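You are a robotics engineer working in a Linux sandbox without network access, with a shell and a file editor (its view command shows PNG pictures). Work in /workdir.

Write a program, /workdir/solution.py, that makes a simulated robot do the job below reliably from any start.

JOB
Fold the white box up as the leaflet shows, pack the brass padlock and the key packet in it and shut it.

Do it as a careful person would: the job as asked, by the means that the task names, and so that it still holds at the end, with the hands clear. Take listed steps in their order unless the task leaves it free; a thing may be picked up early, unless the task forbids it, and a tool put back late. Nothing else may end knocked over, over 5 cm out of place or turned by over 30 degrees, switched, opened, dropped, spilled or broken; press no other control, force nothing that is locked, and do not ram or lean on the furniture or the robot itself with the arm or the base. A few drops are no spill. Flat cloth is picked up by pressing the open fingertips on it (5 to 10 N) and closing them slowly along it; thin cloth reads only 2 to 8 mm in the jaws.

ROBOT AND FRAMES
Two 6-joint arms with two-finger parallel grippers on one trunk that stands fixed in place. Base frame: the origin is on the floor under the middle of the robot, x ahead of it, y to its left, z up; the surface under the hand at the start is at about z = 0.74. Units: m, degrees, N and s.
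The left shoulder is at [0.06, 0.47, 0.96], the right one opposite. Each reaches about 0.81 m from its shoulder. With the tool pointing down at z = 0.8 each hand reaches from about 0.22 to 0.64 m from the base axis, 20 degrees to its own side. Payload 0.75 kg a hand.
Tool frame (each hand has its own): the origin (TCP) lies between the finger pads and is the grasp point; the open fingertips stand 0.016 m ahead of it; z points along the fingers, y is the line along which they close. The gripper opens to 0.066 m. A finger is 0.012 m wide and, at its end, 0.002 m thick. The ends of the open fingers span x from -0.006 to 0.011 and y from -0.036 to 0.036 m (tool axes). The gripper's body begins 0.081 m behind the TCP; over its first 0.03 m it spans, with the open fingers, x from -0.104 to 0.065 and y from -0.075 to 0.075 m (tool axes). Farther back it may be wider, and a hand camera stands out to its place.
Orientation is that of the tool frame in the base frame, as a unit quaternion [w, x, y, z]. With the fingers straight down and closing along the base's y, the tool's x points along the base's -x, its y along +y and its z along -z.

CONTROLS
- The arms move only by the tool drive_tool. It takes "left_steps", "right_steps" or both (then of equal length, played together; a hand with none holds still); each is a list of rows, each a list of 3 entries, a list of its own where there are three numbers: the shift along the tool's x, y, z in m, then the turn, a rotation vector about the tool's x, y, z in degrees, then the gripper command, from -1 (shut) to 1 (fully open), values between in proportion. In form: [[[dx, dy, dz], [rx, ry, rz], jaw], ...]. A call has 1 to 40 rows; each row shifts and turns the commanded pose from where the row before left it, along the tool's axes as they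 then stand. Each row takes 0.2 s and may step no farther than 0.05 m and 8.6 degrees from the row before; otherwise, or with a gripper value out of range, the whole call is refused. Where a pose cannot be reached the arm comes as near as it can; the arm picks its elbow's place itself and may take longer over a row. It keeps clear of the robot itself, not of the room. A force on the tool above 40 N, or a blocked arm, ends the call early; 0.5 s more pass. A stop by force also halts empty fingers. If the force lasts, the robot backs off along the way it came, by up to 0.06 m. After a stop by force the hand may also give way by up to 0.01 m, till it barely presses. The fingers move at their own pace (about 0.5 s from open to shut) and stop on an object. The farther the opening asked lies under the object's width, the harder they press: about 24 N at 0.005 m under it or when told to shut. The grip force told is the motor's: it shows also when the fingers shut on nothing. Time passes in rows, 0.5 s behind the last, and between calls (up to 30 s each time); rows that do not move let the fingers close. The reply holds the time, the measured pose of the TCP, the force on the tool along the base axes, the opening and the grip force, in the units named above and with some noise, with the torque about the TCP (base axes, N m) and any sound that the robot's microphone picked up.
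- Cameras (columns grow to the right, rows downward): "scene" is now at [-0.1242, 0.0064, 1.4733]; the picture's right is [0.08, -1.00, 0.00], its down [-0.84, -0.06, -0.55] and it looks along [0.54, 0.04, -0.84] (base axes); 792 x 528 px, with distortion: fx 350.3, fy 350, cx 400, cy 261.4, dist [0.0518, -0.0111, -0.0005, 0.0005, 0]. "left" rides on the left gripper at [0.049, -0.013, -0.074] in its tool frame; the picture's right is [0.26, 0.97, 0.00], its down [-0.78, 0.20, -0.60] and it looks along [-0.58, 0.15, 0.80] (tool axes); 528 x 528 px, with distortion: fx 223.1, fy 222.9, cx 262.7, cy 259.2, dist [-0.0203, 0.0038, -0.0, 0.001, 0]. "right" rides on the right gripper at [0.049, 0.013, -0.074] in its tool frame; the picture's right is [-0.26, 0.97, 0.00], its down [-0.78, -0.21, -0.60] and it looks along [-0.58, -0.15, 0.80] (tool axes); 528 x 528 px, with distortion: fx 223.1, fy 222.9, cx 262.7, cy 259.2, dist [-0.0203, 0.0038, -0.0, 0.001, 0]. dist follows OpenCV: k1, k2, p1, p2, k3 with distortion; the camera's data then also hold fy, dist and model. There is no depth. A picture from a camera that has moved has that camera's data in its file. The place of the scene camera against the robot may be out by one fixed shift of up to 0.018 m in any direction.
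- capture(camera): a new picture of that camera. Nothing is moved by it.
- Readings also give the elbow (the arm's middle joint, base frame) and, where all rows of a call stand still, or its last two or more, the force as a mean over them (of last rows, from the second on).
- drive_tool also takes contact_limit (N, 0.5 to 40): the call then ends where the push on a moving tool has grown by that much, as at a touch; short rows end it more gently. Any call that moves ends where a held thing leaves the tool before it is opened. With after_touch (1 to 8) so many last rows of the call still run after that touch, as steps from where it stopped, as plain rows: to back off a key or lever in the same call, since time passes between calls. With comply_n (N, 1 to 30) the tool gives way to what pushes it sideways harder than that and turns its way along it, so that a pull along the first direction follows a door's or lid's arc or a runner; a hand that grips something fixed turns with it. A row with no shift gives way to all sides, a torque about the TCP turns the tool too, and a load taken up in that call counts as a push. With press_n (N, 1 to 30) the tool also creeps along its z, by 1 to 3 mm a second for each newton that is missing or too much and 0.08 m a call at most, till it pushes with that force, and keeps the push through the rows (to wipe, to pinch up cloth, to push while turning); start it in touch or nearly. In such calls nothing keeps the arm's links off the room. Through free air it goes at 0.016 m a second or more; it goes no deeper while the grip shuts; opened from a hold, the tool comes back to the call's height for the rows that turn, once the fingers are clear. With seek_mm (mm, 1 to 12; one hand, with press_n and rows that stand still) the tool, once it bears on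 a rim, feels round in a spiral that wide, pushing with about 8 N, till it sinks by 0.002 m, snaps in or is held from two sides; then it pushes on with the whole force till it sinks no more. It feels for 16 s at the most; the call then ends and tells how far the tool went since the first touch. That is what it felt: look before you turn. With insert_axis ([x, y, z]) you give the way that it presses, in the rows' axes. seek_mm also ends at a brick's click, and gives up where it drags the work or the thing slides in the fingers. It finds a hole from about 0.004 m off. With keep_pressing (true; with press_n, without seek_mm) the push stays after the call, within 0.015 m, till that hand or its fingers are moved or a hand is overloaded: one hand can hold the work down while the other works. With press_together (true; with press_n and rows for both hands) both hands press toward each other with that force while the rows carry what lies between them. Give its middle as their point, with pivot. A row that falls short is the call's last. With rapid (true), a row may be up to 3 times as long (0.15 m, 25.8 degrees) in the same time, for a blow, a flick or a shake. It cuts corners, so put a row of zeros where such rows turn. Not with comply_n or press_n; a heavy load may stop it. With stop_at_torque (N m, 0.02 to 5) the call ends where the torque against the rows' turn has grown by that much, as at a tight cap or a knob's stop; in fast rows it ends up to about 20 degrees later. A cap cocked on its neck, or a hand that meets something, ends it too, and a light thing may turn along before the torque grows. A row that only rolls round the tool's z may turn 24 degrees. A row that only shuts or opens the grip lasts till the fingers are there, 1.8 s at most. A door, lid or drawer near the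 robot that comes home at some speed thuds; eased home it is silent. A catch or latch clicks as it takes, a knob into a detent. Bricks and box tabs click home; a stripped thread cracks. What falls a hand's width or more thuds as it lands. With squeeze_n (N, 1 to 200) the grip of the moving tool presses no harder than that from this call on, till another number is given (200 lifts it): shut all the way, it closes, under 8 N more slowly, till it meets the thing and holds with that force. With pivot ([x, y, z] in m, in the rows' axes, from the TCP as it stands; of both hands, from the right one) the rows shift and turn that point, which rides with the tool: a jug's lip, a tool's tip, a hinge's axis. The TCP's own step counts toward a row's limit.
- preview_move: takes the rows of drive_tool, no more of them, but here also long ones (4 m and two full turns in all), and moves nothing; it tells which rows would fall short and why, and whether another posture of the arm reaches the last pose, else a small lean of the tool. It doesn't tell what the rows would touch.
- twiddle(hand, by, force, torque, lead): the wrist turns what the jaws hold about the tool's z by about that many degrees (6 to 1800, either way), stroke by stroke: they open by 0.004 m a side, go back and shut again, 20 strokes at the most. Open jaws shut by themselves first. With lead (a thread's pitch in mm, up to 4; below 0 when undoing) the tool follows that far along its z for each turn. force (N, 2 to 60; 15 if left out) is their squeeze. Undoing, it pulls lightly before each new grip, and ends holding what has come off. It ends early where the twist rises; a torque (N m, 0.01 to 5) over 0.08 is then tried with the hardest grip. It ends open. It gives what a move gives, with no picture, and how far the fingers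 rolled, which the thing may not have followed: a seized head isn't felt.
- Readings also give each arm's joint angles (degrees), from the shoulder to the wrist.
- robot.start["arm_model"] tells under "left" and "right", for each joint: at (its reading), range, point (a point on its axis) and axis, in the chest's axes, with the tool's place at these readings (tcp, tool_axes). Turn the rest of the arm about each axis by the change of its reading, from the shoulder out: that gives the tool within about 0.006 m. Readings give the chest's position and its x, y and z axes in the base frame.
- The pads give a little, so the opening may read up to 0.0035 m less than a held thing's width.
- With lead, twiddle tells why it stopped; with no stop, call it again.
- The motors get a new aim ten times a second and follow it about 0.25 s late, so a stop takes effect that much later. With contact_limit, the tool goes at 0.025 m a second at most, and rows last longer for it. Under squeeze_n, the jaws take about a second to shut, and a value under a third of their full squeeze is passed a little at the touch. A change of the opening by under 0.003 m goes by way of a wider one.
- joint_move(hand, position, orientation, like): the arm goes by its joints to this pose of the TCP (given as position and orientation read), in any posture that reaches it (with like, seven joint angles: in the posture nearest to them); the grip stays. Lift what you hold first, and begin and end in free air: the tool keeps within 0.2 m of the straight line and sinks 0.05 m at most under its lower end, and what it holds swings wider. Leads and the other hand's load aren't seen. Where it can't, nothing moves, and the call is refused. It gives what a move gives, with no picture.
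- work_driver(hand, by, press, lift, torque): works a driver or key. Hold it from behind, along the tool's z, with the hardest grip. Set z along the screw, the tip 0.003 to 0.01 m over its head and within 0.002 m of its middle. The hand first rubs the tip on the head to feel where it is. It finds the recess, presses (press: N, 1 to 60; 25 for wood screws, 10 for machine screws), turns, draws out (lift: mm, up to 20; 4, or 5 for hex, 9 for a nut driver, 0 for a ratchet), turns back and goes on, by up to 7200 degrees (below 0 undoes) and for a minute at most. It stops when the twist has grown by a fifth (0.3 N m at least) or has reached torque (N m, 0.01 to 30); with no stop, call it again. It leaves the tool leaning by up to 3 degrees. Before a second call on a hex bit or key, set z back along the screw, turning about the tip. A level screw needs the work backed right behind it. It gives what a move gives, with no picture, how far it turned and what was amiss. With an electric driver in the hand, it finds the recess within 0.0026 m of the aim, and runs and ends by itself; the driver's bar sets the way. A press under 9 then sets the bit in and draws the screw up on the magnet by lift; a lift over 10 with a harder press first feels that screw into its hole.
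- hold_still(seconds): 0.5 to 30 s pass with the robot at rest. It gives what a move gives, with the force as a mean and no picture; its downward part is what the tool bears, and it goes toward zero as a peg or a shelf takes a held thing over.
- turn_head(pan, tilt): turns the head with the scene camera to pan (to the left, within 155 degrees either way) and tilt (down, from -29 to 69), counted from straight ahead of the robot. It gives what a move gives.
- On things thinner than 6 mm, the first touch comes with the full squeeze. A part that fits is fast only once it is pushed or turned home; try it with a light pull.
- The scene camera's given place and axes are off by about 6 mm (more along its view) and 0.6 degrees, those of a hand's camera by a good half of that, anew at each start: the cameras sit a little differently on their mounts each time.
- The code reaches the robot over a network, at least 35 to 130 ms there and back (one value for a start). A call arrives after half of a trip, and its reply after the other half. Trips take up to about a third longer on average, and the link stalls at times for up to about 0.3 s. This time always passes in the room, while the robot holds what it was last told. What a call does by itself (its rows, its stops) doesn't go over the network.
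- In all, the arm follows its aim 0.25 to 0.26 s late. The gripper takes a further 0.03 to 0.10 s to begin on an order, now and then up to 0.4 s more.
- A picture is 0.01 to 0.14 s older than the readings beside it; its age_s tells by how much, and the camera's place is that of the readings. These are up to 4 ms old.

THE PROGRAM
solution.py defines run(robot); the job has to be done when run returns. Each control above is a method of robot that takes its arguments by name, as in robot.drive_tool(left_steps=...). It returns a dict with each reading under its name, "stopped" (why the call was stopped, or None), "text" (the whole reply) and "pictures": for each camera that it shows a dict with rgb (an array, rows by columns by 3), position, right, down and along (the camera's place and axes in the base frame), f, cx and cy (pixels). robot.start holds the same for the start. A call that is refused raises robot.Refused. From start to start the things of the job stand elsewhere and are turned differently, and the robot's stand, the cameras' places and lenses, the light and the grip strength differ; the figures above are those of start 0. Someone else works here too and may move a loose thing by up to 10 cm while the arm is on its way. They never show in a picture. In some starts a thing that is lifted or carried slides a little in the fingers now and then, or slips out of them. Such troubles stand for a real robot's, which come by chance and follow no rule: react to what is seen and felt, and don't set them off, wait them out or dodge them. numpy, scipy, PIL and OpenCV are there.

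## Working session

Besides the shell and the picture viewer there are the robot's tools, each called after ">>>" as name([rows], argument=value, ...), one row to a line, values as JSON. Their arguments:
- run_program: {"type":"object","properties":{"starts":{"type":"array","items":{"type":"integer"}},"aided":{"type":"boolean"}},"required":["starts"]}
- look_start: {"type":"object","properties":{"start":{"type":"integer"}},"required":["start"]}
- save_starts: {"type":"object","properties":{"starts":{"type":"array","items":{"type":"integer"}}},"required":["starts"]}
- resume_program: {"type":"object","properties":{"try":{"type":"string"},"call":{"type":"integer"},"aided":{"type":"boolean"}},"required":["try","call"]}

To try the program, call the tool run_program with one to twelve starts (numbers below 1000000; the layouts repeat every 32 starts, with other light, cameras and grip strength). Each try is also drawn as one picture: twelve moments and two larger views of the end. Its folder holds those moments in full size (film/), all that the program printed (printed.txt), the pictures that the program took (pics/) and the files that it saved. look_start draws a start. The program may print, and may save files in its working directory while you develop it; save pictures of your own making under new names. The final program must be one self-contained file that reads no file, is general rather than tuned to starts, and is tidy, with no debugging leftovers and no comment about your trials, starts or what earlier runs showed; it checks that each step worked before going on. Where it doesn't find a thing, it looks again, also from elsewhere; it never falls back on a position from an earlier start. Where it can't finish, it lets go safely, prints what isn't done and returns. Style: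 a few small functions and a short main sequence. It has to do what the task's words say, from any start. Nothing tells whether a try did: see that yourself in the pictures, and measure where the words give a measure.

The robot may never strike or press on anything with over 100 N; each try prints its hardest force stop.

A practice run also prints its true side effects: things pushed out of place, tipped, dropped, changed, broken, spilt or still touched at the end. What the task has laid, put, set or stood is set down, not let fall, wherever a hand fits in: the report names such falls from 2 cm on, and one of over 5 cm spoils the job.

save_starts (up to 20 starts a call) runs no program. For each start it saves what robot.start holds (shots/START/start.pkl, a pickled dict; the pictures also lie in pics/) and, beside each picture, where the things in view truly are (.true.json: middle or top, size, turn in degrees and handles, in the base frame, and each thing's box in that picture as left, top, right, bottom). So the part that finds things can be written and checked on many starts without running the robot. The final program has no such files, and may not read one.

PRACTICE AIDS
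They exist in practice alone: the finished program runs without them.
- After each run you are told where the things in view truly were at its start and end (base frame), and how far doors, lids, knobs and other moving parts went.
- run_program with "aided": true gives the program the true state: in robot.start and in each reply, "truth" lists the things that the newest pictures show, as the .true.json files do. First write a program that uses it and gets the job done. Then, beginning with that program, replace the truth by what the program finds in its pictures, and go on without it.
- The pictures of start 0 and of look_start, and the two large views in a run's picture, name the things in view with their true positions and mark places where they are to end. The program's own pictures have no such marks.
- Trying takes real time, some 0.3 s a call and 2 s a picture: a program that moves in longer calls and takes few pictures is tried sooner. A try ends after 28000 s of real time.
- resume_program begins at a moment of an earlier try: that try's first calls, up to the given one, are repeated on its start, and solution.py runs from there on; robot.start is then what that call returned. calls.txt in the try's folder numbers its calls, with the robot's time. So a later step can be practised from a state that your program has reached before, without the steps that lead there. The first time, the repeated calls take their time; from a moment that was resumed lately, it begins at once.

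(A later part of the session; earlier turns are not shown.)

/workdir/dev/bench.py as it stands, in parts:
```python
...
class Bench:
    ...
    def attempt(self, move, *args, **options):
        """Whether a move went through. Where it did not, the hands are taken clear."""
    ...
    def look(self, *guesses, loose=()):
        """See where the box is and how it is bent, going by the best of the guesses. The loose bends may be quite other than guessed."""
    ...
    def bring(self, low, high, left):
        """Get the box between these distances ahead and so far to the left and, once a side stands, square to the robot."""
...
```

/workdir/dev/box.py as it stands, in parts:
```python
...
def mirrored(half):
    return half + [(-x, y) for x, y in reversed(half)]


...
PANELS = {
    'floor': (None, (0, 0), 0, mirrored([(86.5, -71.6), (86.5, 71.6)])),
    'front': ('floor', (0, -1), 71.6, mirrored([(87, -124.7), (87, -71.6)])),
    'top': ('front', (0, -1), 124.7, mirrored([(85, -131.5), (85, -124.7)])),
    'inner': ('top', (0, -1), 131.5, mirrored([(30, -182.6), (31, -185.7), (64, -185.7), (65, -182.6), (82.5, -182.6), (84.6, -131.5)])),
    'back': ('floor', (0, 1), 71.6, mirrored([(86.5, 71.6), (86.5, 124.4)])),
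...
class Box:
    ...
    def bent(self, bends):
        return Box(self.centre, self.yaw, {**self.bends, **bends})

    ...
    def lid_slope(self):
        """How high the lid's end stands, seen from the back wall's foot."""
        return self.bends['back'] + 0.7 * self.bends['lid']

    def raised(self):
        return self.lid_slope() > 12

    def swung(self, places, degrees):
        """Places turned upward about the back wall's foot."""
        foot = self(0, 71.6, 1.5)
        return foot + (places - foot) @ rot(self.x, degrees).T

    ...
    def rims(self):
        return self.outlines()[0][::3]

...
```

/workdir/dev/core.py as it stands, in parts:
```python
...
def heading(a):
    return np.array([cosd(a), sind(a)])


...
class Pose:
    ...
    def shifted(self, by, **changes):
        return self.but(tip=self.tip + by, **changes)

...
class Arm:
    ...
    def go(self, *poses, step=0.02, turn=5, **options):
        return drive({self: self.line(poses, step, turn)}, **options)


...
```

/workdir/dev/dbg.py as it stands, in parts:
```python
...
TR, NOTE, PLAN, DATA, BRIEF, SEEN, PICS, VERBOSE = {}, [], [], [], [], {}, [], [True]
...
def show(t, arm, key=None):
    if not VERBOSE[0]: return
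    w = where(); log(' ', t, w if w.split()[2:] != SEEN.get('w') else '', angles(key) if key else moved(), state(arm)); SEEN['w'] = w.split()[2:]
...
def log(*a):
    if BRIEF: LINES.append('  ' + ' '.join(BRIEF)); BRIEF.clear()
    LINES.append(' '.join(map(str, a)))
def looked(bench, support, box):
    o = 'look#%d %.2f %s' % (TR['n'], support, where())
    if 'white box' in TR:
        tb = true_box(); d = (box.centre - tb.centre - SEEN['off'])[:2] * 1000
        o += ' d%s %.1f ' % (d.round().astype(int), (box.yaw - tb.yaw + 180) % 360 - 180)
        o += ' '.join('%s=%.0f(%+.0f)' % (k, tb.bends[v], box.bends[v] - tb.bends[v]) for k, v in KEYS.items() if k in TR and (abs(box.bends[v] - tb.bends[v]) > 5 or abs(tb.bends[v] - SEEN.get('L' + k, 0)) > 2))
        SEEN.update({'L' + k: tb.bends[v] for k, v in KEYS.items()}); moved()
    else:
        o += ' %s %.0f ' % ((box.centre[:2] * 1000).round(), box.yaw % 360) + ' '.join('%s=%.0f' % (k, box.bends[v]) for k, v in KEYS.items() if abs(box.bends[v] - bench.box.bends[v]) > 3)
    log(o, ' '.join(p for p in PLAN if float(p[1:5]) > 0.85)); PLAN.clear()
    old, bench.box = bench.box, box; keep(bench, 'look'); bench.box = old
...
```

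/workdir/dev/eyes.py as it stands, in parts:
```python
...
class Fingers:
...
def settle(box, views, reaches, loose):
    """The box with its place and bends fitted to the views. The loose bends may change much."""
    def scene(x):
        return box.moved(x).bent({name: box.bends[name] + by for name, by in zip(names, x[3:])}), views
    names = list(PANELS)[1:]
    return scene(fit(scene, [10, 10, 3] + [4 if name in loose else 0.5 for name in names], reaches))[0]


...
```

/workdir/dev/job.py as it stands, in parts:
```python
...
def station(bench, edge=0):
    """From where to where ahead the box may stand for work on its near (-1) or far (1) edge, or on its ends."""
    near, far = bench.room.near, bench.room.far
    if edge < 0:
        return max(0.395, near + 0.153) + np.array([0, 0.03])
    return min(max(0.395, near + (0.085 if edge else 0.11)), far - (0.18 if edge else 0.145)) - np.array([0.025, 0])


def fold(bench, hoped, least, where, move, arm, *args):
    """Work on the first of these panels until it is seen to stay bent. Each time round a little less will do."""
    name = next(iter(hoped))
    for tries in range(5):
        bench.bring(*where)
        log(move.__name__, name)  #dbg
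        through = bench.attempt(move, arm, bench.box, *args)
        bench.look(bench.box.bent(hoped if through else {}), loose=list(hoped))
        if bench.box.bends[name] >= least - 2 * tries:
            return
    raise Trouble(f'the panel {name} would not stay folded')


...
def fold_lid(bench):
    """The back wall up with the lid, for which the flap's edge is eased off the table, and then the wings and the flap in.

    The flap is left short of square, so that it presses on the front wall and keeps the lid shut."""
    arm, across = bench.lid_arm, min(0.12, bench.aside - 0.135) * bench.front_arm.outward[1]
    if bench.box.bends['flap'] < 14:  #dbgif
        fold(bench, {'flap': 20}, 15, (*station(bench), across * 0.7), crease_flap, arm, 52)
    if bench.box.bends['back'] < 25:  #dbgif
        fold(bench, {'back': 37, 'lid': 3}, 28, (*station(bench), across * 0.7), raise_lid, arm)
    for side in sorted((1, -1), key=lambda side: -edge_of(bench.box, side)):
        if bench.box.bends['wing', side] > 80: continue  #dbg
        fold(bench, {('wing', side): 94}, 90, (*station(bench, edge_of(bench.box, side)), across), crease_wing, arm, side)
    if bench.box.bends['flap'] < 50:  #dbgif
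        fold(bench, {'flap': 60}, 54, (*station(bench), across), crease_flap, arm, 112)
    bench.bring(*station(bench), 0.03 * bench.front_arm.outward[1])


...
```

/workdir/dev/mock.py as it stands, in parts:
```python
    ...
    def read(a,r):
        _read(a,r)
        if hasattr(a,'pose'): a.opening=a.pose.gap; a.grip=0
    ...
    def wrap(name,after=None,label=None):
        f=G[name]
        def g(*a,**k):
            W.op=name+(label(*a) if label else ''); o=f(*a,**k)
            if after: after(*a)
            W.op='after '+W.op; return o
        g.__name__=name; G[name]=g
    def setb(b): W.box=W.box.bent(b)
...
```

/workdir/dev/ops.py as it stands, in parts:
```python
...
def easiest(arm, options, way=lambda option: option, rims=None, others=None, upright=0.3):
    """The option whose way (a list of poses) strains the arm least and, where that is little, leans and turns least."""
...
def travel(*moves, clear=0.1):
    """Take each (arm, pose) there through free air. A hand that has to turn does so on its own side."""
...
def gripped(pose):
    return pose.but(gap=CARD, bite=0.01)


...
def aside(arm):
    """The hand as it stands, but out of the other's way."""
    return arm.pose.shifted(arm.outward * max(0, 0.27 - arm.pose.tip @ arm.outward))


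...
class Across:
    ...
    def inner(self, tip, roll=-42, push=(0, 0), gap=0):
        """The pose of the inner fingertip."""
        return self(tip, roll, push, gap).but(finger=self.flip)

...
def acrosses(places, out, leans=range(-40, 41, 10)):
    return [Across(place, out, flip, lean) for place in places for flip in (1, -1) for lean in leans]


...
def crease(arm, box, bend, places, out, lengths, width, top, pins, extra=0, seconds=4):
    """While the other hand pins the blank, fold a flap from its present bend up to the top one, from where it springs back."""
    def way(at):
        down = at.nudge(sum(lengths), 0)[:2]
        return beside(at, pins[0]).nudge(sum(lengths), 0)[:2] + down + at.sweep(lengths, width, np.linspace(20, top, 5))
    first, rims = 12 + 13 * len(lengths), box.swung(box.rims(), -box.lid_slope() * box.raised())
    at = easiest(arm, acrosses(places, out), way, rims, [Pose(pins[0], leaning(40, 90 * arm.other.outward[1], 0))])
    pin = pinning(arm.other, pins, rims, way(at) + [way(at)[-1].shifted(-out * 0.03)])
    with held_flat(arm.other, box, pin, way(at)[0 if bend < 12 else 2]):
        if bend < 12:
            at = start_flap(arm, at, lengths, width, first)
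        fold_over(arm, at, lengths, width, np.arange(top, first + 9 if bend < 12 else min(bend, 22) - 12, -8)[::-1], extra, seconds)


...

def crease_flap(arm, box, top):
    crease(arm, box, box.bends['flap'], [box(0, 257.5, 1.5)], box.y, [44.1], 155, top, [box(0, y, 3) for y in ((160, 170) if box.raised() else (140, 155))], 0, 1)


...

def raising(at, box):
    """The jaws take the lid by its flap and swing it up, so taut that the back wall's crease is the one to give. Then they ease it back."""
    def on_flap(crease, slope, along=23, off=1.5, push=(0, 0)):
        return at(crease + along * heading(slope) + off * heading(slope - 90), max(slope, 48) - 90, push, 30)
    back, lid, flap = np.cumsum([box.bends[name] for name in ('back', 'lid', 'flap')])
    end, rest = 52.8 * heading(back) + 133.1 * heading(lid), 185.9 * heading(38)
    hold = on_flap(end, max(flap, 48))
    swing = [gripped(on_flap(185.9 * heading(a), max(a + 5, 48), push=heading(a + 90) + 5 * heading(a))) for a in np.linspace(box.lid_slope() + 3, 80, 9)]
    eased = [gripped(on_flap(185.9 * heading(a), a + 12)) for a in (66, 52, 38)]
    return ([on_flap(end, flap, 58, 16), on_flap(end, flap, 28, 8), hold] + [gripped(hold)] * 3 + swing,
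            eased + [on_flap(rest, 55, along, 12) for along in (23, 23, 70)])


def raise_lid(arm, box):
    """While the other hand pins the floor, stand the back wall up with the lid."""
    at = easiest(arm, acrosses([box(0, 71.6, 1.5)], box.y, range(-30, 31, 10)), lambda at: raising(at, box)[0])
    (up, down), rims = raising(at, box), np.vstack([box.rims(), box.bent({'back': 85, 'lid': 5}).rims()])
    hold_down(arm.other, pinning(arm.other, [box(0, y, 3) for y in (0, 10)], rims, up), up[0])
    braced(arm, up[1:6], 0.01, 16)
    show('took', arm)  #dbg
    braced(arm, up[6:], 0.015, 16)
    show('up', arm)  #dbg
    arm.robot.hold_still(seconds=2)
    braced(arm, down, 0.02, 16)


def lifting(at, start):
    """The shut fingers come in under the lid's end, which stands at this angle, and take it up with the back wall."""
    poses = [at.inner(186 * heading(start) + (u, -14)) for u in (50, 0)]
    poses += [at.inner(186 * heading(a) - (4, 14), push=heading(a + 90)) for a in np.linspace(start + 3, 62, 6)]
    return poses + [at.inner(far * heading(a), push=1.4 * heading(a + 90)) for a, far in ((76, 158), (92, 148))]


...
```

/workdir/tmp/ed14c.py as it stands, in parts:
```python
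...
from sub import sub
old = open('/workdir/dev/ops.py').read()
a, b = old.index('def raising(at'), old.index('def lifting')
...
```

```bash
cd /workdir; cat dev/bench.py; for s in 90 59 54 55; do echo "=== $s"; awk '/^crease_flap/{f=1} f' runs/096_start$s/log.txt | cut -c1-230 | head -45; done
```

```text
# ---------------------------------------------------------------- finding out where the hands truly are

ERRORS = np.array([1.5, 0.5, 0.5, 3, 3, 2, 0.4, 0.4, 0.4, 0.5, 0.5, 0.5, 20, 20, 1.5])     # how large an arm's errors may be


def survey(arm, box, room, count=10):
    """Poses, as unlike as may be, from which the hand's camera looks at the flat blank."""
    def roomy(q):
        return q[4] > 28 and abs(q[5]) < 145
    poses = []
    for y, far, lean, toward, jaws in itertools.product((-160, -50, 60, 170), (0.24, 0.32, 0.4), (15, 30, 45), range(0, 360, 45), range(0, 360, 30)):
        R = leaning(lean, toward, jaws)
        pose = Pose(box(0, y) - R @ (arm.mount[1][:, 2] * far + arm.mount[0] - Z * 0.016), R, OPEN)
        if 0.08 < pose.tip[2] - TABLE < 0.2 and 0.3 < pose.tip[0] < room.far - 0.12 and strain(arm, [pose]) < 0.8 and roomy(arm.joints(pose)):
            poses.append(pose)
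    if len(poses) < count:
        raise Trouble(f'the {arm.name} hand cannot come near the blank')
    joints = np.array([arm.joints(pose) for pose in poses]) * (2, 2, 2, 1, 1, 0.5)
    chosen = [int(np.argmax([pose.tip[2] - pose.R[2, 2] for pose in poses]))]
    while len(chosen) < count:
        chosen.append(int(cdist(joints, joints[chosen]).min(1).argmax()))
    order = chosen[:1]
    while len(order) < count:
        order.append(min(set(chosen) - set(order), key=lambda i: np.linalg.norm(joints[i] - joints[order[-1]])))
    return [poses[i] for i in order]


def find_mount(arm, views):
    """Where the camera sits on the hand, from the fingers that all its pictures show."""
    mean = views[0].moved(*arm.mount)
    mean.shade, mean.hidden = np.mean([view.shade for view in views], 0), 0 * mean.hidden
    fingers = Fingers(OPEN)
    shift = fit(lambda x: (fingers, [mean.nudged(np.r_[x, 0, 0, 0])]), (5, 5, 5), (22, 16, 12, 8, 5, 3, 3))
    return arm.mount[0] + shift * MM, arm.mount[1]


def locate(view, box, starts):
    """The view moved to where it truly was taken from, or None."""
    for start in starts:
        x = fit(lambda x: (box, [view.nudged(x + start)]), (15, 15, 10, 4, 4, 4), (30, 20, 14, 9, 6, 4, 2, 2))
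        support = view.nudged(x + start).support(box)[1]
        if len(support) > 60 and support.mean() > 0.75:
            return view.nudged(x + start)


def calibrate(arm, box, shots):
    """Fit the arm's errors to pictures of the flat blank, each with the joints' readings. Tells how many fitted."""
    def misses(errors):
        cameras = [(arm.camera(q, errors), view) for q, view in located]
        return np.concatenate([np.r_[(p - view.place) / MM, 3 * turn_between(A, view.axes)] for (p, A), view in cameras] + [errors / ERRORS])
    arm.mount = find_mount(arm, [view for _, view in shots])
    starts = [np.r_[0, 0, 0, a, b, 0] for a, b in itertools.product((0, -6, 6), repeat=2)]
    for _ in range(2):
        located = []
        for q, view in shots:
            view = locate(view.moved(*arm.camera(q)), box, starts)
            if view:
                located.append((q, view))
                arm.errors = least_squares(misses, arm.errors, loss='soft_l1').x
    NOTE.append((len(located), np.linalg.norm(misses(arm.errors)[:-15].reshape(-1, 6), axis=1).round(1)))  #dbg
    return np.sum(np.linalg.norm(misses(arm.errors)[:-15].reshape(-1, 6), axis=1) < 4)


def parked(arm):
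    return Pose([0.3, 0.48 * arm.outward[1], 0.98], frame(-Z, rot(Z, -15 * arm.outward[1]) @ Y), OPEN)


class Bench:
    """The robot, and what it has seen of the table and the box."""

    def __init__(self, robot):
        self.robot, self.arms = robot, (Arm(robot, 'left'), Arm(robot, 'right'))
        self.arms[0].other, self.arms[1].other = self.arms[::-1]

    def picture(self, camera):
        return View(self.robot.capture(camera=camera)['pictures'][camera])

    def overview(self):
        return self.picture('scene').moved(*self.head)

    def close_view(self, arm):
        return self.picture(arm.name).moved(*arm.camera(arm.read_q))

    def take_in(self, view):
        """Note the room round the flat blank, and which hand is at the blank's front and which at its lid."""
        self.room = Room(view, self.box)
        self.front_arm, self.lid_arm = self.arms if self.box.y[1] < 0 else self.arms[::-1]
        edge = self.room.left if self.front_arm.name == 'left' else -self.room.right
        self.aside = min(max(0.28, (self.box.rims() @ self.front_arm.outward).max() + 0.06), edge - 0.03)
        for arm in self.arms:
            arm.leaflet = self.room.leaflet

    def find_flat(self):
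        for pan, tilt in ((0, 55), (-20, 50), (20, 50), (0, 42)):
            self.robot.turn_head(pan=pan, tilt=tilt)
            view = self.picture('scene')
            support, self.box = find_blank(view)
            if support > 0.75:
                return view
        raise Trouble('the flat blank is not to be seen')

    def take_survey(self, arm):
        shots = []
        for pose in survey(arm, self.box, self.room):
            if self.attempt(travel, (arm, pose), clear=0.13):
                shots.append((arm.read_q, self.picture(arm.name)))
        travel((arm, parked(arm)), clear=0.13)
        return shots

    def get_ready(self):
        """Find the blank, and learn from it how far the arms' readings and the cameras are out."""
        for arm in self.arms:
            arm.home(parked(arm))
        for _ in range(3):
            self.take_in(self.find_flat())
            shots = [self.take_survey(arm) for arm in self.arms]
            view = self.picture('scene')
            if find_blank(view)[1].distance(self.box) < 0.003 and all(calibrate(arm, self.box, own) >= 6 for arm, own in zip(self.arms, shots)):
                break
        else:
            raise Trouble('the hands could not be located by their cameras')
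        shift = np.mean([arm.errors[12:14] for arm in self.arms], 0)
        for arm in self.arms:
            arm.errors[12:14] -= shift
            arm.pose = arm.measured().but(gap=OPEN)
        self.box, view = self.box.moved([*-shift, 0]), view.nudged(np.r_[-shift, 0, 0, 0, 0])
        view = view.nudged(fit(lambda x: (self.box, [view.nudged(x)]), (15, 15, 15, 0.7, 0.7, 0.7), (6, 4, 3, 2, 2)))
        self.head = view.place, view.axes
        self.take_in(view)

    def attempt(self, move, *args, **options):
        """Whether a move went through. Where it did not, the hands are taken clear."""
        try:
            move(*args, **options)
            return True
        except Trouble as why:
            log('  TROUBLE', move.__name__, str(why)[:90], where(), moved())  #dbg
            regain(self.arms)
            return False

    def park(self):
        """Take both hands out of the work and out of the picture."""
        if any(np.linalg.norm(arm.pose.tip - parked(arm).tip) > 0.01 for arm in self.arms):
            self.attempt(travel, *((arm, parked(arm)) for arm in self.arms))

    def viewing(self, arm, box):
        """A pose from which the hand's camera looks at the box, or at its lid while that is being worked on."""
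        at = box(0, 120 * (box.bends['front'] > 80 and not box.raised()))
        off = 0.31 if arm is self.lid_arm and box.raised() else 0.1
        place = np.clip(at[0] + 0.02, 0.33, min(0.44, self.room.far - 0.12)) * X + max(at @ arm.outward + off, -0.02) * arm.outward
        return Pose(place + Z * (TABLE + 0.16), leaning(30, 90 * arm.outward[1], 90 - 90 * arm.outward[1]), OPEN)

    def look(self, *guesses, loose=()):
        """See where the box is and how it is bent, going by the best of the guesses. The loose bends may be quite other than guessed."""
        guesses = guesses or [self.box]
        first = guesses[0]
        for farther in (0, 0.05, 0.15):
            self.attempt(travel, *((arm, self.viewing(arm, first).shifted(arm.outward * farther)) for arm in self.arms))
            self.views = [self.overview()] + [self.close_view(arm) for arm in self.arms]
            found = [follow(guess, self.views, loose) for guess in guesses]
            support, box = max(found, key=lambda each: each[0])
            if support < 0.72 or box.distance(first) > 0.02:
                _, place, yaw = self.views[0].search(card(box.bends), first.centre, 0.16, first.yaw + np.arange(-45, 46, 3))
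                found += [follow(Box(place, yaw, guess.bends), self.views, loose) for guess in guesses]
                support, box = max(found, key=lambda each: each[0])
            looked(self, support, box)  #dbg
            if support > 0.6:
                self.box = box
                return
            loose = list(PANELS)[1:]
        raise Trouble('the box cannot be made out')

    def look_over(self):
        """See from afar where the flat blank is."""
        self.box = find_blank(self.overview())[1]

    def bring(self, low, high, left):
        """Get the box between these distances ahead and so far to the left and, once a side stands, square to the robot."""
        for _ in range(7):
            box = self.box
            yaw = 180 * round(box.yaw / 180) if box.standing() else box.yaw
            goal = Box((np.clip(box.centre[0], low + 0.008, high - 0.008), left), yaw, box.bends)
            if low <= box.centre[0] <= high and abs(box.yaw - yaw) < 4 and abs(box.centre[1] - goal.centre[1]) < (0.015 if box.standing() else 0.03):
                return
            if box.standing():
                self.look(goal if self.attempt(slide, [self.front_arm] if box.raised() else self.arms, box, goal) else box)
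            else:
                self.attempt(drag, self.arms[int(box(0, 50)[1] < 0)], box, goal)
                self.look(box.moved([*(goal.centre - box.centre)[:2] / MM * 0.7, 0]))
        raise Trouble('the box would not slide to its place')

    def holds(self, thing):
        """Whether the last look showed this thing in the box, where the walls may hide part of it."""
        scores = [view.search(thing, self.box.centre, 0.055, self.box.yaw + np.arange(0, 360, 15))[0] for view in self.views]
        log('  holds', thing.__name__, np.round(np.float64(scores), 2).tolist())  #dbg
        return max(scores) > 0.37

    def find(self, thing):
        """The place and the turn of a thing on the table."""
        room = self.room
        self.park()
        for spot in (None, *itertools.product((0.33, 0.45), (0.3, 0.1, -0.1, -0.3))):
            if spot:
                arm = self.arms[spot[1] < 0]
                self.attempt(travel, (arm, parked(arm).but(tip=[*spot, 0.96])), (arm.other, parked(arm.other)), clear=0.2)
            view = self.close_view(arm) if spot else self.overview()
            _, place, yaw = view.search(thing, (room.near + 0.22, (room.left + room.right) / 2),
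                                        np.array([0.26, (room.left - room.right) / 2 + 0.03]), range(0, 360, 10))
            score, place, yaw = view.search(thing, place, 0.03, yaw + np.r_[-12:13:4])
            found(thing, score, place, yaw)  #dbg
            if score > FOUND:
                return place, yaw
        raise Trouble(f'the {thing.__name__} is not to be seen')
=== 90
crease_flap flap
  off 1 1st(-1 flap=23) 2nd(-3 flap=36) flap=52 [27. 30.] held - [27. 30.] F[ -9. -11.   3.]
look#246 0.93 t495 box 390 90 179  d[-1  0] 0.2 flap=25(-1) 
raise_lid back
  took t506 box 390 90 179  B=2 lid=3 flap=41 r e[1 7 6] r[1 0 0] F[2 4 1] g2.2/24
  up t511 box 387 85 177 tilt1 B=76 lid=6 flap=4 r e[-2 -2 -4] r[ 0  1 -1] F[-10 -17 -14] g2.2/24
look#257 0.89 t522 box 386 88 178  d[0 0] -0.2 B=31(+0) flap=15(+7) 
look#265 0.85 t533 box 387 121 180  d[ 0 -1] 0.0 flap=15(+6) 
crease_wing ('wing', -1)
  flat t541 box 387 111 180 tilt29 B=29 l e[1 1 1] r[0 0 0] F[-1  1 22] g0.4/19
  off -1 1st(-0 lw=31) 2nd(-5 lw=40) lw=157 [-30.  14.] held lw=164 [-31.  11.] F[-2. -4.  8.]
look#284 0.86 t582 box 388 120 180  d[-1  0] -0.1 B=29(+2) lw=96(-1) 
look#292 0.84 t592 box 459 119 179  d[ 0 -1] -0.6  
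crease_wing ('wing', 1)
  flat t600 box 459 109 179 tilt29 rb=89 l e[1 1 0] r[0 0 0] F[ 4 -3 20] g0.0/19
  off 2 1st(-1 rw=21) 2nd(-3 rw=35) rw=155 [-29.  14.] held rw=160 [-29.  12.] F[-9. -3.  7.]
look#311 0.82 t639 box 459 119 179  d[-1 -1] -0.4 rw=94(-2) 
look#319 0.84 t649 box 405 121 180  d[-1  0] -0.3  
crease_flap flap
  flat t657 box 405 111 180 tilt29 - l e[1 0 0] r[0 0 0] F[-3  5 20] g0.0/19
  - [-21.  34.] held - [-21.  34.] F[ -5. -10.   4.]
look#333 0.83 t678 box 406 121 180  d[-2 -1] -0.3  
crease_flap flap
  flat t686 box 406 111 180 tilt29 - l e[0 2 0] r[0 0 0] F[ 3  0 22] g0.0/19
  - [-21.  33.] held - [-21.  33.] F[-5. -9.  4.]
look#347 0.84 t707 box 406 121 179  d[0 0] 0.3  
crease_flap flap
  flat t715 box 407 111 179 tilt29 - l e[1 1 0] r[0 0 0] F[ 5 -2 22] g0.0/19
  - [-21.  33.] held - [-21.  33.] F[-4. -8.  4.]
look#361 0.82 t736 box 407 120 179  d[ 0 -1] 0.2  
crease_flap flap
  flat t744 box 407 110 179 tilt29 - l e[0 1 0] r[0 0 0] F[-8 10 24] g0.1/18
  - [-21.  33.] held - [-21.  33.] F[-4. -9.  3.]
look#375 0.83 t765 box 408 119 179  d[0 0] 0.3  
crease_flap flap
  flat t774 box 408 109 179 tilt29 - l e[0 1 0] r[0 0 0] F[-3  4 20] g0.2/19
  - [-22.  34.] held - [-22.  34.] F[-4. -8.  3.]
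look#389 0.85 t794 box 410 118 179  d[0 0] -0.3  
FAILED the panel flap would not stay folded t794 box 410 118 179  R=90 L=90 rf=90 lf=90 rb=89 lb=94 F=90 T=94 I=86 B=30 rw=93 lw=95 flap=15 
=== 59
crease_flap flap
  off 1 1st(-1 flap=20) 2nd(-2 flap=32) flap=49 [28. 30.] held - [28. 30.] F[ -6. -10.   2.]
look#239 0.89 t464 box 385 92 178  d[-1  0] 0.7 flap=23(-1) 
raise_lid back
  took t475 box 385 92 178  lid=3 flap=42 r e[0 6 5] r[1 0 0] F[3 6 3] g1.9/33
  up t481 box 381 87 177 tilt1 B=75 lid=6 flap=4 r e[-4 -3 -3] r[ 0  1 -1] F[-12 -16 -13] g1.8/33
look#250 0.81 t491 box 379 91 178  d[ 0 -1] -0.2 B=31(+1) flap=14(+6) 
look#258 0.81 t502 box 380 120 179  d[ 0 -1] 0.4  
crease_wing ('wing', -1)
  flat t510 box 380 111 179 tilt28 B=28 l e[ 1  1 -1] r[0 0 0] F[ 2  1 20] g0.0/26
  off -1 1st(-1 lw=28) 2nd(-5 lw=39) lw=161 [-33.  13.] held lw=164 [-32.  11.] F[ 0. -1.  6.]
look#277 0.80 t550 box 381 119 179  d[ 0 -1] -0.0 lw=96(-1) 
look#285 0.81 t560 box 412 124 179  d[ 0 -1] 0.5  
crease_wing ('wing', 1)
  flat t568 box 412 114 179 tilt28 - l e[ 0  0 -1] r[0 0 0] F[ 5 -5 18] g0.0/23
  off 1 1st(-25 -) 2nd(-1 rw=27) rw=157 [-25.  12.] held rw=161 [-27.  11.] F[-8. -3.  5.]
look#304 0.78 t603 box 412 124 180  d[ 0 -2] -0.2 rw=94(-4) 
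look#312 0.79 t612 box 388 122 180  d[ 0 -2] -0.0  
crease_flap flap
  flat t620 box 388 112 180 tilt28 - l e[ 1 -1 -1] r[0 0 0] F[ 3 -2 21] g0.0/26
  flap=18 [-19.  31.] held - [-19.  31.] F[-3. -9.  3.]
look#326 0.78 t641 box 389 121 180  d[ 0 -1] -0.1 flap=18(-3) 
crease_flap flap
  flat t650 box 389 111 180 tilt28 - l e[ 1 -1 -1] r[0 0 0] F[-8  9 23] g0.1/25
  ! 656.9 stopped in row 13 (right hand): the force on the tool passed its limit at 40 N (the readings are from after th
  TROUBLE crease_flap the arms were stopped: stopped in row 13 (right hand): the force on the tool passed its li t657 box 388 113 181 tilt28 flap=22
look#342 0.41 t670 box 387 117 181 tilt28 d[ 17 -18] -16.4 flap=22(+3) 
look#346 0.50 t673 box 387 117 181 tilt28 d[15 -5] -6.9 R=90(+7) L=91(+21) lf=90(-15) rb=91(-93) lb=92(+5) T=94(+11) I=86(+19) B=28(-31) lid=-0(+16) flap=22(+15) rw=94(-5) lw=96(-6) 
look#350 0.53 t700 box 387 117 181 tilt28 d[ 13 -13] -9.1 L=91(+33) rb=91(-41) lb=92(+17) T=94(+10) I=86(+25) B=28(-22) lid=-0(+12) rw=94(-13) lw=96(+7) 
FAILED the box cannot be made out t700 box 387 117 181 tilt28 R=90 L=91 rf=90 lf=90 rb=91 lb=92 F=90 T=94 I=86 B=28 rw=94 lw=96 flap=22 
=== 54
crease_flap flap
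  off 1 1st(-1 flap=16) 2nd(-1 flap=24) flap=40 [33. 28.] held - [33. 28.] F[-11. -16.   4.]
look#254 0.94 t462 box 378 94 180  d[ 1 -1] -0.1 flap=17(+1) 
raise_lid back
  took t472 box 379 94 180  lid=2 flap=44 r e[3 2 2] r[ 1  0 -1] F[5 3 5] g1.9/32
  up t478 box 378 92 179  B=74 lid=7 flap=4 r e[ 0 -2 -1] r[ 0  0 -1] F[ -8 -14  -9] g1.8/33
look#265 0.87 t489 box 376 94 180  d[ 0 -1] -0.5 B=30(+1) flap=14(+1) 
look#273 0.82 t499 box 374 124 180  d[ 1 -1] -0.1  
crease_wing ('wing', -1)
  flat t507 box 374 115 180 tilt28 B=28 l e[1 2 0] r[0 0 0] F[-2  5 22] g0.0/24
  off 0 1st(-1 lw=26) 2nd(-4 lw=34) lw=163 [-30.  10.] held lw=166 [-30.  10.] F[6. 2. 1.]
look#292 0.82 t546 box 375 123 180  d[ 0 -1] -0.2 lw=97(-1) 
look#300 0.81 t557 box 396 126 180  d[ 0 -2] -0.3  
crease_wing ('wing', 1)
  flat t565 box 396 116 180 tilt28 - l e[1 2 0] r[0 0 0] F[-4  6 23] g0.2/26
  ! 570.2 stopped in row 7 (right hand): the force on the tool passed its limit at 40 N (the readings are from after the
  TROUBLE crease_wing the arms were stopped: stopped in row 7 (right hand): the force on the tool passed its lim t570 box 396 116 180 tilt28 -
look#316 0.36 t583 box 394 122 180 tilt28 d[19 -3] -10.6 rw=0(-9) 
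look#320 0.50 t587 box 394 122 180 tilt28 d[13 -4] -7.2 R=91(+9) L=91(+20) lf=90(+15) rb=92(-94) lb=91(-6) T=94(-61) B=28(-21) flap=14(+33) lw=97(-9) 
look#324 0.55 t611 box 394 122 180 tilt28 d[12 -5] -7.5 R=91(+6) L=91(+27) rf=90(+5) lf=90(+7) rb=92(-92) T=94(+8) I=85(+20) B=28(-29) lid=-0(+12) flap=14(+17) rw=0(+10) lw=97(+23) 
FAILED the box cannot be made out t611 box 394 122 180 tilt28 R=91 L=91 rf=90 lf=90 rb=92 lb=91 F=90 T=94 I=85 B=28 lw=97 flap=14 
=== 55
crease_flap flap
  off 1 1st(-1 flap=21) 2nd(-3 flap=34) flap=49 [29. 29.] held - [29. 29.] F[ -6. -12.   1.]
look#247 0.95 t449 box 369 82 178  d[-2  0] 0.9 flap=24(-1) 
raise_lid back
  took t460 box 369 82 178  lid=3 flap=41 r e[0 5 5] r[1 0 0] F[4 6 4] g2.0/32
  up t465 box 367 77 177 tilt1 B=74 lid=6 flap=4 r e[-4 -2 -5] r[-1  1  0] F[-11 -17 -14] g1.9/33
look#258 0.87 t476 box 365 81 178  d[-1  0] 0.4 B=30(+0) flap=15(+6) 
look#266 0.91 t487 box 372 114 179  d[-1 -1] 0.4 flap=15(+5) 
crease_wing ('wing', -1)
  flat t494 box 372 104 179 tilt28 B=28 l e[2 1 0] r[0 0 0] F[ 1  1 20] g0.0/22
  off 2 1st(-1 lw=29) 2nd(-5 lw=37) lw=164 [-31.  10.] held - [-32.   9.] F[-2. -2.  2.]
look#285 0.89 t534 box 372 113 179  d[-1 -1] 0.3 lw=97(-0) 
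  rehome False l e[6 3 0] r[ 1 -1  0] F[ 9 -3 -4] g65.9/0
  rehome False r e[-5 -5 -4] r[0 0 0] F[-9 -5  0] g66.1/0
look#296 0.90 t546 box 411 112 179  d[-2 -1] 0.4  
crease_wing ('wing', 1)
  flat t554 box 411 102 179 tilt28 - l e[-1  2 -1] r[0 0 0] F[-2  4 21] g0.0/24
  off -1 1st(-1 rw=19) 2nd(-3 rw=30) rw=158 [-28.  12.] held rw=160 [-30.  11.] F[-4. -2.  4.]
look#315 0.89 t589 box 412 111 179  d[-2  0] 0.5 rw=94(-2) 
look#323 0.90 t599 box 380 116 180  d[-2 -2] 0.2  
crease_flap flap
  flat t607 box 380 107 180 tilt28 - l e[ 1  2 -1] r[0 0 0] F[-3  6 23] g0.0/26
  - [-20.  32.] held - [-20.  32.] F[ -3. -10.   4.]
look#337 0.89 t627 box 381 115 180  d[-3  0] 0.0  
crease_flap flap
  flat t635 box 381 106 180 tilt28 - l e[ 1  3 -1] r[0 0 0] F[-2  3 22] g0.0/23
  off 1 1st(-14 flap=64) 2nd(-14 flap=60) off -8 1st(-21 flap=82) 2nd(-14 flap=72) off -8 1st(-21 flap=87) 2nd(-12 flap=81)
  TROUBLE crease_flap a flap would not lift t677 box 382 104 179 tilt28 flap=67
look#364 0.88 t689 box 374 134 178  d[-2 -1] 1.0 flap=48(-0) 
look#372 0.87 t700 box 371 118 180  d[-1 -1] 0.1  
crease_flap flap
  flat t708 box 371 109 180 tilt28 - l e[ 2  3 -1] r[0 0 0] F[ 5 -2 20] g0.0/22
  flap=119 [-14.  29.] held - [-14.  29.] F[ -5. -12.   4.]
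look#386 0.86 t728 box 372 118 180  d[-2 -1] 0.1 flap=64(-1) 
look#394 0.86 t738 box 371 30 180  d[-1  0] 0.2  
  holds padlock [0.13, 0.13, 0.11]
  holds packet [0.16, 0.26, 0.18]
  found padlock 0.76 [326 279] 270 d[-4 -1] 1
  found padlock 0.76 [327 280] 270 d[-3  0] 1
  grip l e[2 1 0] r[0 0 0] F[0 0 5] g39.4/33
  ! 750.6 stopped in row 8 (left hand): the held thing left the tool; the commanded pose is now the measured one
  TROUBLE fetch the arms were stopped: stopped in row 8 (left hand): the held thing left the tool; the com t751 box 371 30 180  -
look#413 0.86 t760 box 371 30 180  d[-1  0] 0.3  
  holds padlock [0.13, 0.13, 0.1]
  holds packet [0.15, 0.25, 0.2]
```

```bash
cd /workdir; ls runs/096_start59; sed -n 325,338p runs/096_start59/calls.txt | cut -c1-260; echo; sed -n 299,312p runs/096_start54/calls.txt | cut -c1-260; cat dev/state.py; cat dev/mock.py
```

```text
calls.txt
data.pkl
film
film.png
log.txt
pics
printed.txt
solution.py
325 641.4 s capture
326 641.5 s capture
327 645.1 s drive_tool
328 646.1 s drive_tool
329 649.5 s drive_tool
330 652.4 s drive_tool
331 653.9 s drive_tool
332 656.9 s drive_tool
333 659.7 s drive_tool
334 662.9 s drive_tool
335 664.0 s hold_still
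336 664.9 s joint_move
337 666.0 s hold_still
338 666.8 s joint_move

299 557.1 s capture
300 557.2 s capture
301 560.6 s drive_tool
302 561.3 s drive_tool
303 564.7 s drive_tool
304 566.5 s drive_tool
305 567.9 s drive_tool
306 570.2 s drive_tool
307 573.1 s drive_tool
308 576.5 s drive_tool
309 577.6 s hold_still
310 578.4 s joint_move
311 579.5 s hold_still
312 580.2 s joint_move
import sys,pickle,numpy as np,base64,zlib
# state.py RUN:CALL ... -> dev/calib.py holds the bench's knowledge at the last look up to that call, keyed by robot time
S={}
for a in sys.argv[1:]:
    run,call=a.split(':'); D=[d for d in pickle.load(open(f'/workdir/runs/{run}/data.pkl','rb')) if 'state' in d and d['n']<=int(call)]
    t=float(open(f'/workdir/runs/{run}/calls.txt').read().split('\n')[[l.split(' ')[0] for l in open(f'/workdir/runs/{run}/calls.txt')].index(call)].split()[1])
    d=D[-1]; import json,glob; J=json.load(open(sorted(glob.glob(f'/workdir/runs/{run}/pics/*_scene.json'))[-1])); S[t,J['f']+J['cx']*7]=d['state']; print(run,d['n'],d['tag'],t)
open('/workdir/dev/calib.py','w').write('STATES=%r\n'%base64.b64encode(zlib.compress(pickle.dumps(S))))
import sys, pickle, json, os, copy, time
import numpy as np
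from scipy.spatial.transform import Rotation as Rot
from scipy.spatial.distance import cdist
from multiprocessing import Pool
q2R=lambda q:Rot.from_quat(np.roll(q,-1)).as_matrix()
ROOMS=pickle.load(open('/workdir/tmp/rooms.pkl','rb'))
def one(S):
    G={}; exec(open('/workdir/solution.py').read(),G); Box,Pose,Z=G['Box'],G['Pose'],G['Z']
    class W: pass
    W.box=Box(*ROOMS[S]['box']); T=ROOMS[S]['T']; W.op='start'; W.worst={}; W.t=0
    W.things={'padlock':[np.r_[(T['brass padlock']['centre']+G['rot'](Z,T['brass padlock']['yaw'])@[0,-.016,0])[:2],.74],T['brass padlock']['yaw']],'packet':[np.r_[T['key packet']['centre'][:2],.74],T['key packet']['yaw']+90]}
    room=G['Room'].__new__(G['Room']); vars(room).update(ROOMS[S]['room']); room.right=room.left-0.95
    room.leaflet=np.array([[room.far+.35*h,y,.74+h] for h in np.arange(0,.27,.02) for y in np.arange(room.left-.56,room.left-.2,.015)])
    def note(k,v,lim):
        if v<lim and v<W.worst.get((W.op,k),9e9): W.worst[W.op,k]=v
    class Robot:
        class Refused(Exception): pass
        def __init__(s):
            s.start=pickle.load(open(f'/workdir/shots/{S}/start.pkl','rb'))
            s.st={k:v for k,v in s.start.items() if k!='pictures'}; s.st['text']=''; s.st['stopped']=None
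            s.P={n:(np.array(s.st[n+'_position']),q2R(s.st[n+'_orientation'])) for n in('left','right')}
        def drive_tool(s,**kw):
            N=max(len(kw.get(n+'_steps',[])) for n in s.P); W.t+=N*.2+.6; rims=W.box.rims()
            for i in range(N):
                B={}
                if W.box.raised() and W.op.startswith('crease'):
                    pm,Rm=W.last[W.front]; tip=(pm+Rm[:,2]*.0163-W.box(0,71.6,1.5))@W.box.R
                    a=min(W.box.lid_slope(),G['atand'](tip[2],tip[1])) if tip[1]>0.04 else W.box.lid_slope()
                    rims=W.box.swung(W.box.rims(),a-W.box.lid_slope())
                for n in s.P:
                    p,R=s.P[n]
                    if n+'_steps' in kw:
                        d,w,j=kw[n+'_steps'][i]
                        assert np.linalg.norm(d)<=0.05*(3 if kw.get('rapid') else 1) and np.linalg.norm(w)<=8.6*(3 if kw.get('rapid') else 1) and abs(j)<=1,(d,w,j,W.op)
                        p=p+R@d; R=R@Rot.from_rotvec(w,degrees=True).as_matrix(); s.P[n]=p,R; s.st[n+'_opening']=(j+1)*0.033
                    if n+'_steps' in kw: W.last[n]=W.meant.get(id(kw[n+'_steps'][i]),(None,W.last.get(n)))[1]
                    pm,Rm=W.last.get(n) or (p,R)
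                    b=B[n]=np.c_[pm+G['BALLS'][:,:3]@Rm.T,G['BALLS'][:,3]]
                    if n+'_steps' in kw:
                        q=G['ik'](n,p,R); k=n[0]
                        if q is None: note(k+' REACH',-1,0); continue
                        s.st[n+'_joint angles']=np.insert(q*G['JOINT_SIGN'][n],2,0).tolist()
                        m=np.minimum(q-G['LOWEST'],G['HIGHEST']-q); note(k+' joint%d'%(m.argmin()+1),m.min(),-2 if m.argmin()==5 else 0); note(k+' reach',580-1000*np.linalg.norm(p-R[:,2]*.2-G['SHOULDER'][n]),5)
                        note(k+' plate',1000*(np.maximum(b[:,0]-.175,b[:,2]-.845)-b[:,3]).min(),6); note(k+' leaflet',1000*(cdist(b[:,:3],room.leaflet)-b[:,3:]).min(),6)
                        note(k+' table',1000*(b[:-1,2]-b[:-1,3]-.74).min(),0)
                        if W.op not in ('raise_lid','shut_lid','press_lid'): note(k+' rims',1000*(cdist(b[:-1,:3],rims)-b[:-1,3:]).min(),3)
                note('hands',1000*(cdist(B['left'][:,:3],B['right'][:,:3])-B['left'][:,3:]-B['right'][:,3]).min(),5)
            for n,(p,R) in s.P.items(): s.st[n+'_position']=p.tolist(); s.st[n+'_orientation']=np.roll(Rot.from_matrix(R).as_quat(),1).tolist()
            return dict(s.st)
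        def joint_move(s,hand,position,orientation,like=None):
            s.P[hand]=W.last[hand]=np.array(position),q2R(orientation)
            return s.drive_tool(**{hand+'_steps':[[[0,0,0],[0,0,0],min(1,s.st[hand+'_opening']/0.033-1)]]})
        def hold_still(s,seconds): W.t+=seconds; return dict(s.st)
        def turn_head(s,**kw): return dict(s.st)
    A=G['Arm']; _read=A.read; _row=A.row; W.meant={}; W.last={}
    def row(a,q,pose):
        r=_row(a,q,pose); W.meant[id(r)]=r,G['fk'](a.name,q); return r
    A.row=row
    def read(a,r):
        _read(a,r)
        if hasattr(a,'pose'): a.opening=a.pose.gap; a.grip=0
    A.read=read; A.measured=lambda a:a.pose if hasattr(a,'q') and not a.adrift else a.pose.but(tip=a.read_pose[0]+a.read_pose[1]@G['fingertip'](a.read_pose[1],a.opening,a.pose.finger),R=a.read_pose[1])
    class V:
        def search(s,thing,*a): return (1,*W.things[thing.__name__])
    Bn=G['Bench']; Bn.overview=Bn.close_view=Bn.picture=lambda *a:V(); Bn.look_over=lambda b:None
    G['follow']=lambda *a:(1,W.box); G['looked']=G['found']=lambda *a:None; G['show']=lambda *a:None; G['moved']=lambda:''; G['where']=lambda:''; G['state']=lambda a:''
    V.search=lambda s,thing,*a:(1,*W.things[thing.__name__]) if thing.__name__ in W.things else (1,W.box.centre,W.box.yaw)
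    def wrap(name,after=None,label=None):
        f=G[name]
        def g(*a,**k):
            W.op=name+(label(*a) if label else ''); o=f(*a,**k)
            if after: after(*a)
            W.op='after '+W.op; return o
        g.__name__=name; G[name]=g
    def setb(b): W.box=W.box.bent(b)
    def slid(arms,box,goal): W.box=Box(goal.centre,goal.yaw,W.box.bends)
    def dragged(arm,box,goal): by=goal.centre-box.centre; by*=min(1.2,.12/np.linalg.norm(by))*.75; W.box=box.moved([*by[:2]*1000,0])
    def fetched(b,arm,thing,place,yaw,goal,yaws,high):
        W.things[thing.__name__]=[place+W.raked,yaw] if W.raked is not None else [np.r_[goal[:2],.74],yaws[0]]; W.raked=None
    W.raked=None
    def raked(arm,place): to=(G['SHOULDER'][arm.name]-place)*(1,1,0); W.raked=G['unit'](to)*(min(.13,np.linalg.norm(to)-.57)+.02)
    wrap('rake',raked)
    def rolled(a,b): setb(dict(front=90,top=88,inner=92)); a.clicks=2
    wrap('slide',slid); wrap('drag',dragged); wrap('fetch',fetched,lambda *a:a[2].__name__[2:4]+('P' if a[-1]>.05 else '')); wrap('roll_front',rolled)
    wrap('raise_side',lambda a,b,s:setb({('side',s):90,('ear',s,1):-18,('ear',s,-1):-18}),lambda a,b,s:'NF'[int(b.x[0]*s>0)]); wrap('fold_ear',lambda a,b,s,e:setb({('ear',s,e):90}),lambda a,b,s,e:'NF'[int(b.x[0]*s>0)]+'fb'[e>0])
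    wrap('crease_wing',lambda a,b,s:setb({('wing',s):92}),lambda a,b,s:'NF'[int(b.x[0]*s>0)]); wrap('crease_flap',lambda a,b,top:setb(dict(flap=60 if top>90 else 20)),lambda a,b,top:str(top)); wrap('raise_lid',lambda *k:setb(dict(back=37,lid=3))); wrap('shut_lid',lambda *k:setb(dict(back=88,lid=92)))
    G['TR']['t']=0; Bn.holds=lambda b,thing:W.box.bends['lid']<60 and np.linalg.norm((W.things[thing.__name__][0]-W.box.centre)[:2])<0.05
    b=Bn(Robot()); b.box=W.box; G['Room']=lambda *a:room; b.take_in(None); out='ok'; W.front=b.front_arm.name
    try:
        for a in b.arms: a.leaflet=room.leaflet; a.home(G['parked'](a))
        W.op='survey'
        for a in b.arms: b.take_survey(a)
        G['job'](b)
    except G['Trouble'] as e: out='FAILED %s %s'%(W.op,e)
    tr=[l for l in G['LINES'] if 'TROUBLE' in l]
    return '%2d %s t%.0f %s %s'%(S,out,W.t,'; '.join('%s %s %.0f'%(*k,v) for k,v in W.worst.items()),tr[:2] if tr else '')
if __name__=='__main__':
    with Pool(2) as p:
        for o in p.imap(one,list(map(int,sys.argv[1:])) or range(32)): print(o,flush=True)
```

```bash
cd /workdir; mkdir -p keep/dev096; cp dev/{core,box,eyes,ops,bench,job,dbg,final}.py keep/dev096/; cat > tmp/ed1.py <<'EOF'
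import sys; sys.path.insert(0,'/workdir/dev'); from sub import sub
sub('box.py',"""    'floor': (None, (0, 0), 0, mirrored(""","""    'floor': (None, (0, -1), -71.6, mirrored(""")
sub('box.py',"""    def swung(self, places, degrees):""","""    def tipped(self):
        \"\"\"The box with a raised lid laid flat on the table, so that the tray stands on its back edge.\"\"\"
        return self.bent({'floor': self.lid_slope() * self.raised()})

    def swung(self, places, degrees):""")
sub('eyes.py',"""    names = list(PANELS)[1:]
    return scene(""","""    names = [name for name in PANELS if name != 'floor' or box.bends[name]]
    return scene(""")
sub('ops.py',"box.swung(box.rims(), -box.lid_slope() * box.raised())","box.tipped().rims()")
sub('ops.py','''def crease_flap(arm, box, top):
    crease(arm, box, box.bends['flap'], [box(0, 257.5, 1.5)], box.y, [44.1], 155, top, [box(0, y, 3) for y in ((160, 170) if box.raised() else (140, 155))], 0, 1)
''','''def ease_flap(arm, box):
    crease(arm, box, box.bends['flap'], [box(0, 257.5, 1.5)], box.y, [44.1], 155, 54, [box(0, y, 3) for y in (140, 155)], 0, 1)
''')
s=open('/workdir/dev/ops.py').read()
a=s.index('def raising(at, box):'); b=s.index('def raise_lid(')
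s=s[:a]+'''def on_flap(at, crease, slope, along=23, off=1.5, push=(0, 0)):
    """A pose with the open jaws round the lid's flap, which stands at this slope."""
    return at(crease + along * heading(slope) + off * heading(slope - 90), max(slope, 48) - 90, push, 30)


def taking(at, box):
    """Where the flap's crease is, and the poses in which the jaws come in along the flap and shut on it."""
    back, lid, flap = np.cumsum([box.bends[name] for name in ('back', 'lid', 'flap')])
    end = 52.8 * heading(back) + 133.1 * heading(lid)
    hold = on_flap(at, end, max(flap, 48))
    return end, [on_flap(at, end, flap, 58, 16), on_flap(at, end, flap, 28, 8), hold] + [gripped(hold)] * 3


def leaving(at, crease, slope):
    return [on_flap(at, crease, slope, along, 12) for along in (23, 23, 70)]


def raising(at, box):
    """The jaws take the lid by its flap and swing it up, so taut that the back wall's crease is the one to give. Then they ease it back."""
    swing = [on_flap(at, 185.9 * heading(a), max(a + 5, 48), push=heading(a + 90) + 5 * heading(a)) for a in np.linspace(box.lid_slope() + 3, 80, 9)]
    eased = [on_flap(at, 185.9 * heading(a), a + 12) for a in (66, 52, 38)]
    return taking(at, box)[1] + [*map(gripped, swing)], [*map(gripped, eased)] + leaving(at, 185.9 * heading(38), 55)


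'''+s[b:]
a=s.index('def lifting(at, start):')
s=s[:a]+'''def bending(at, box):
    """The jaws take the flap and turn it about its crease, which the table bears through the lid. Then they ease it back."""
    (end, take), lid = taking(at, box), box.bends['back'] + box.bends['lid']
    over, back = ([gripped(on_flap(at, end, lid + a)) for a in bends] for bends in (np.linspace(box.bends['flap'] + 10, 117, 8), (98, 80, 62)))
    return take + over, back + leaving(at, end, lid + 62)


def bend_flap(arm, box):
    at = easiest(arm, acrosses([box(0, 71.6, 1.5)], box.y, range(-30, 31, 10)), lambda at: bending(at, box)[0], box.rims())
    over, back = bending(at, box)
    travel((arm, over[0]), (arm.other, aside(arm.other)))
    arm.go(*over[1:6], step=0.01, squeeze_n=200)
    show('took', arm)  #dbg
    arm.go(*over[6:], over[-1])
    show('bent', arm)  #dbg
    arm.go(*back)


def right_tray(arm, box):
    """The shut fingers come down across the front wall of a tray that has stayed tipped."""
    def way(at):
        return [at.inner(152.7 * heading(20.3 + a) - (158, 5)) for a in np.linspace(box.bends['floor'] + 8, 4, 5)]
    poses = easiest(arm, map(way, acrosses([box(0, -71.6, 1.5)], -box.y, range(-30, 31, 10))))
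    travel((arm, poses[0]), clear=0.15)
    arm.go(*poses, poses[-1].shifted(Z * 0.03), step=0.008)


'''+s[a:]
open('/workdir/dev/ops.py','w').write(s)
sub('bench.py',"""            box = self.box
            yaw = 180""","""            box = self.box
            if box.bends['floor']:
                self.attempt(right_tray, self.front_arm, box)
                self.look(box.bent({'floor': 0}), box)
                continue
            yaw = 180""")
sub('job.py',"""        through = bench.attempt(move, arm, bench.box, *args)
        bench.look(bench.box.bent(hoped if through else {}), loose=list(hoped))
""","""        guess = bench.box.bent(hoped if bench.attempt(move, arm, bench.box, *args) else {})
        bench.look(guess, *[guess.tipped()] * guess.raised(), loose=list(hoped))
""")
sub('job.py',"crease_flap, arm, 52)","ease_flap, arm)")
sub('job.py',"""        fold(bench, {'flap': 60}, 54, (*station(bench), across), crease_flap, arm, 112)
    bench.bring(*station(bench), 0.03 * bench.front_arm.outward[1])
""","""        fold(bench, {'flap': 60}, 54, middle(bench), bend_flap, arm)
    bench.bring(*middle(bench))
""")
sub('job.py',"""            bench.bring(*station(bench), 0.03 * bench.front_arm.outward[1])
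""","""            bench.bring(*middle(bench))
""")
sub('job.py','''def fold(bench, hoped''','''def middle(bench):
    """Where the box stands for the work that both hands do over it."""
    return *station(bench), 0.03 * bench.front_arm.outward[1]


def fold(bench, hoped''')
sub('mock.py',"wrap('crease_flap',lambda a,b,top:setb(dict(flap=60 if top>90 else 20)),lambda a,b,top:str(top)); wrap('raise_lid',lambda *k:setb(dict(back=37,lid=3)))","wrap('ease_flap',lambda a,b:setb(dict(flap=22))); wrap('bend_flap',lambda a,b:setb(dict(flap=60))); wrap('right_tray',lambda a,b:setb(dict(floor=0))); wrap('raise_lid',lambda *k:setb(dict(back=30,lid=0,flap=15)))")
sub('mock.py',"lambda a,b,s:setb({('wing',s):92})","lambda a,b,s:setb({('wing',s):92,'floor':28})")
sub('dbg.py',"            o += ' '.join('%s=%.0f(%+.0f)'" if False else "    log(o, ' '.join(p for p in PLAN","    if box.bends['floor']: o += ' TIPPED %.0f' % box.bends['floor']\n    log(o, ' '.join(p for p in PLAN")
EOF
python3 tmp/ed1.py; sed -i 's/\^crease_flap/^[a-z]*_flap/' dev/sum.sh; ./mk.sh dev/all.py; time OMP_NUM_THREADS=1 python3 dev/mock.py; cat dev/offline.py
```

```text
 0 ok t667  
 1 ok t661 fold_earNf l plate 4 
 2 ok t672 crease_wingN l joint6 -8; after crease_wingN l joint6 -8 
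 3 ok t707  
 4 ok t669  
 5 ok t685 crease_wingN l joint6 -8; after crease_wingN l joint6 -8 
 6 ok t696 survey l joint5 -1; raise_sideF r reach -13; raise_sideF r joint2 -0; fold_earFb l reach -2; after fold_earFb l reach -2; roll_front l reach 1; after roll_front l reach -3; crease_wingN l joint6 -9; crease_wingN l rims -3; after crease_wingN l joint6 -9 
 7 ok t654  
 8 ok t648  
 9 ok t686  
10 ok t708 fold_earFf r leaflet 2 
11 ok t693 crease_wingN l joint6 -8; after crease_wingN l joint6 -8 
12 ok t660 raise_sideF r leaflet 2 
13 ok t673  
14 ok t674  
15 ok t668  
16 ok t651  
17 ok t692 rake l leaflet -16; rake l reach -3 
18 ok t674  
19 ok t668 fetchdl l joint5 -9 
20 ok t651  
21 ok t663  
22 ok t675  
23 ok t661  
24 ok t695 crease_wingN l joint6 -8; after crease_wingN l joint6 -8 
25 ok t675  
26 ok t658  
27 ok t682  
28 ok t672 raise_sideN l reach -4 
29 ok t663  
30 ok t687  
31 ok t658  
import sys, glob, json, pickle, types
sys.path.insert(0, '/workdir')
src = ''.join(open('/workdir/dev/%s.py' % n).read() for n in ('core', 'box', 'eyes', 'ops', 'bench', 'job', 'dbg'))
exec(src)
def pic(path):
    J = json.load(open(path[:-4] + '.json')); J['rgb'] = cv2.imread(path)[..., ::-1]; return J
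def looks(run):
    """each look of a run: truth box, state, views"""
    D = [d for d in pickle.load(open(f'/workdir/runs/{run}/data.pkl', 'rb')) if d['tag'] == 'look']
    fs = sorted(glob.glob(f'/workdir/runs/{run}/pics/*.png'))
    trip = [fs[i:i + 3] for i in range(3, len(fs) - 2) if [f.split('_')[-1] for f in fs[i:i + 3]] == ['scene.png', 'left.png', 'right.png'] and int(fs[i + 2].split('/')[-1][:3]) - int(fs[i].split('/')[-1][:3]) == 2]
    trip = trip[-len(D):]; D = D[-len(trip):]
    for d, t in zip(D, trip):
        def views(d=d, t=t):
            st = d['state']; out = [View(pic(t[0])).moved(*st['rest']['head'])]
            for name, f, (e, m), q in zip(('left', 'right'), t[1:], st['arms'], d['q']):
                a = Arm.__new__(Arm); a.name, a.errors, a.mount = name, e, m
                out.append(View(pic(f)).moved(*a.camera(q)))
            return out
        TR.clear(); TR.update(d['truth'])
        yield d, true_box(), views
real	1m23.350s
user	2m40.113s
sys	0m0.660s
```

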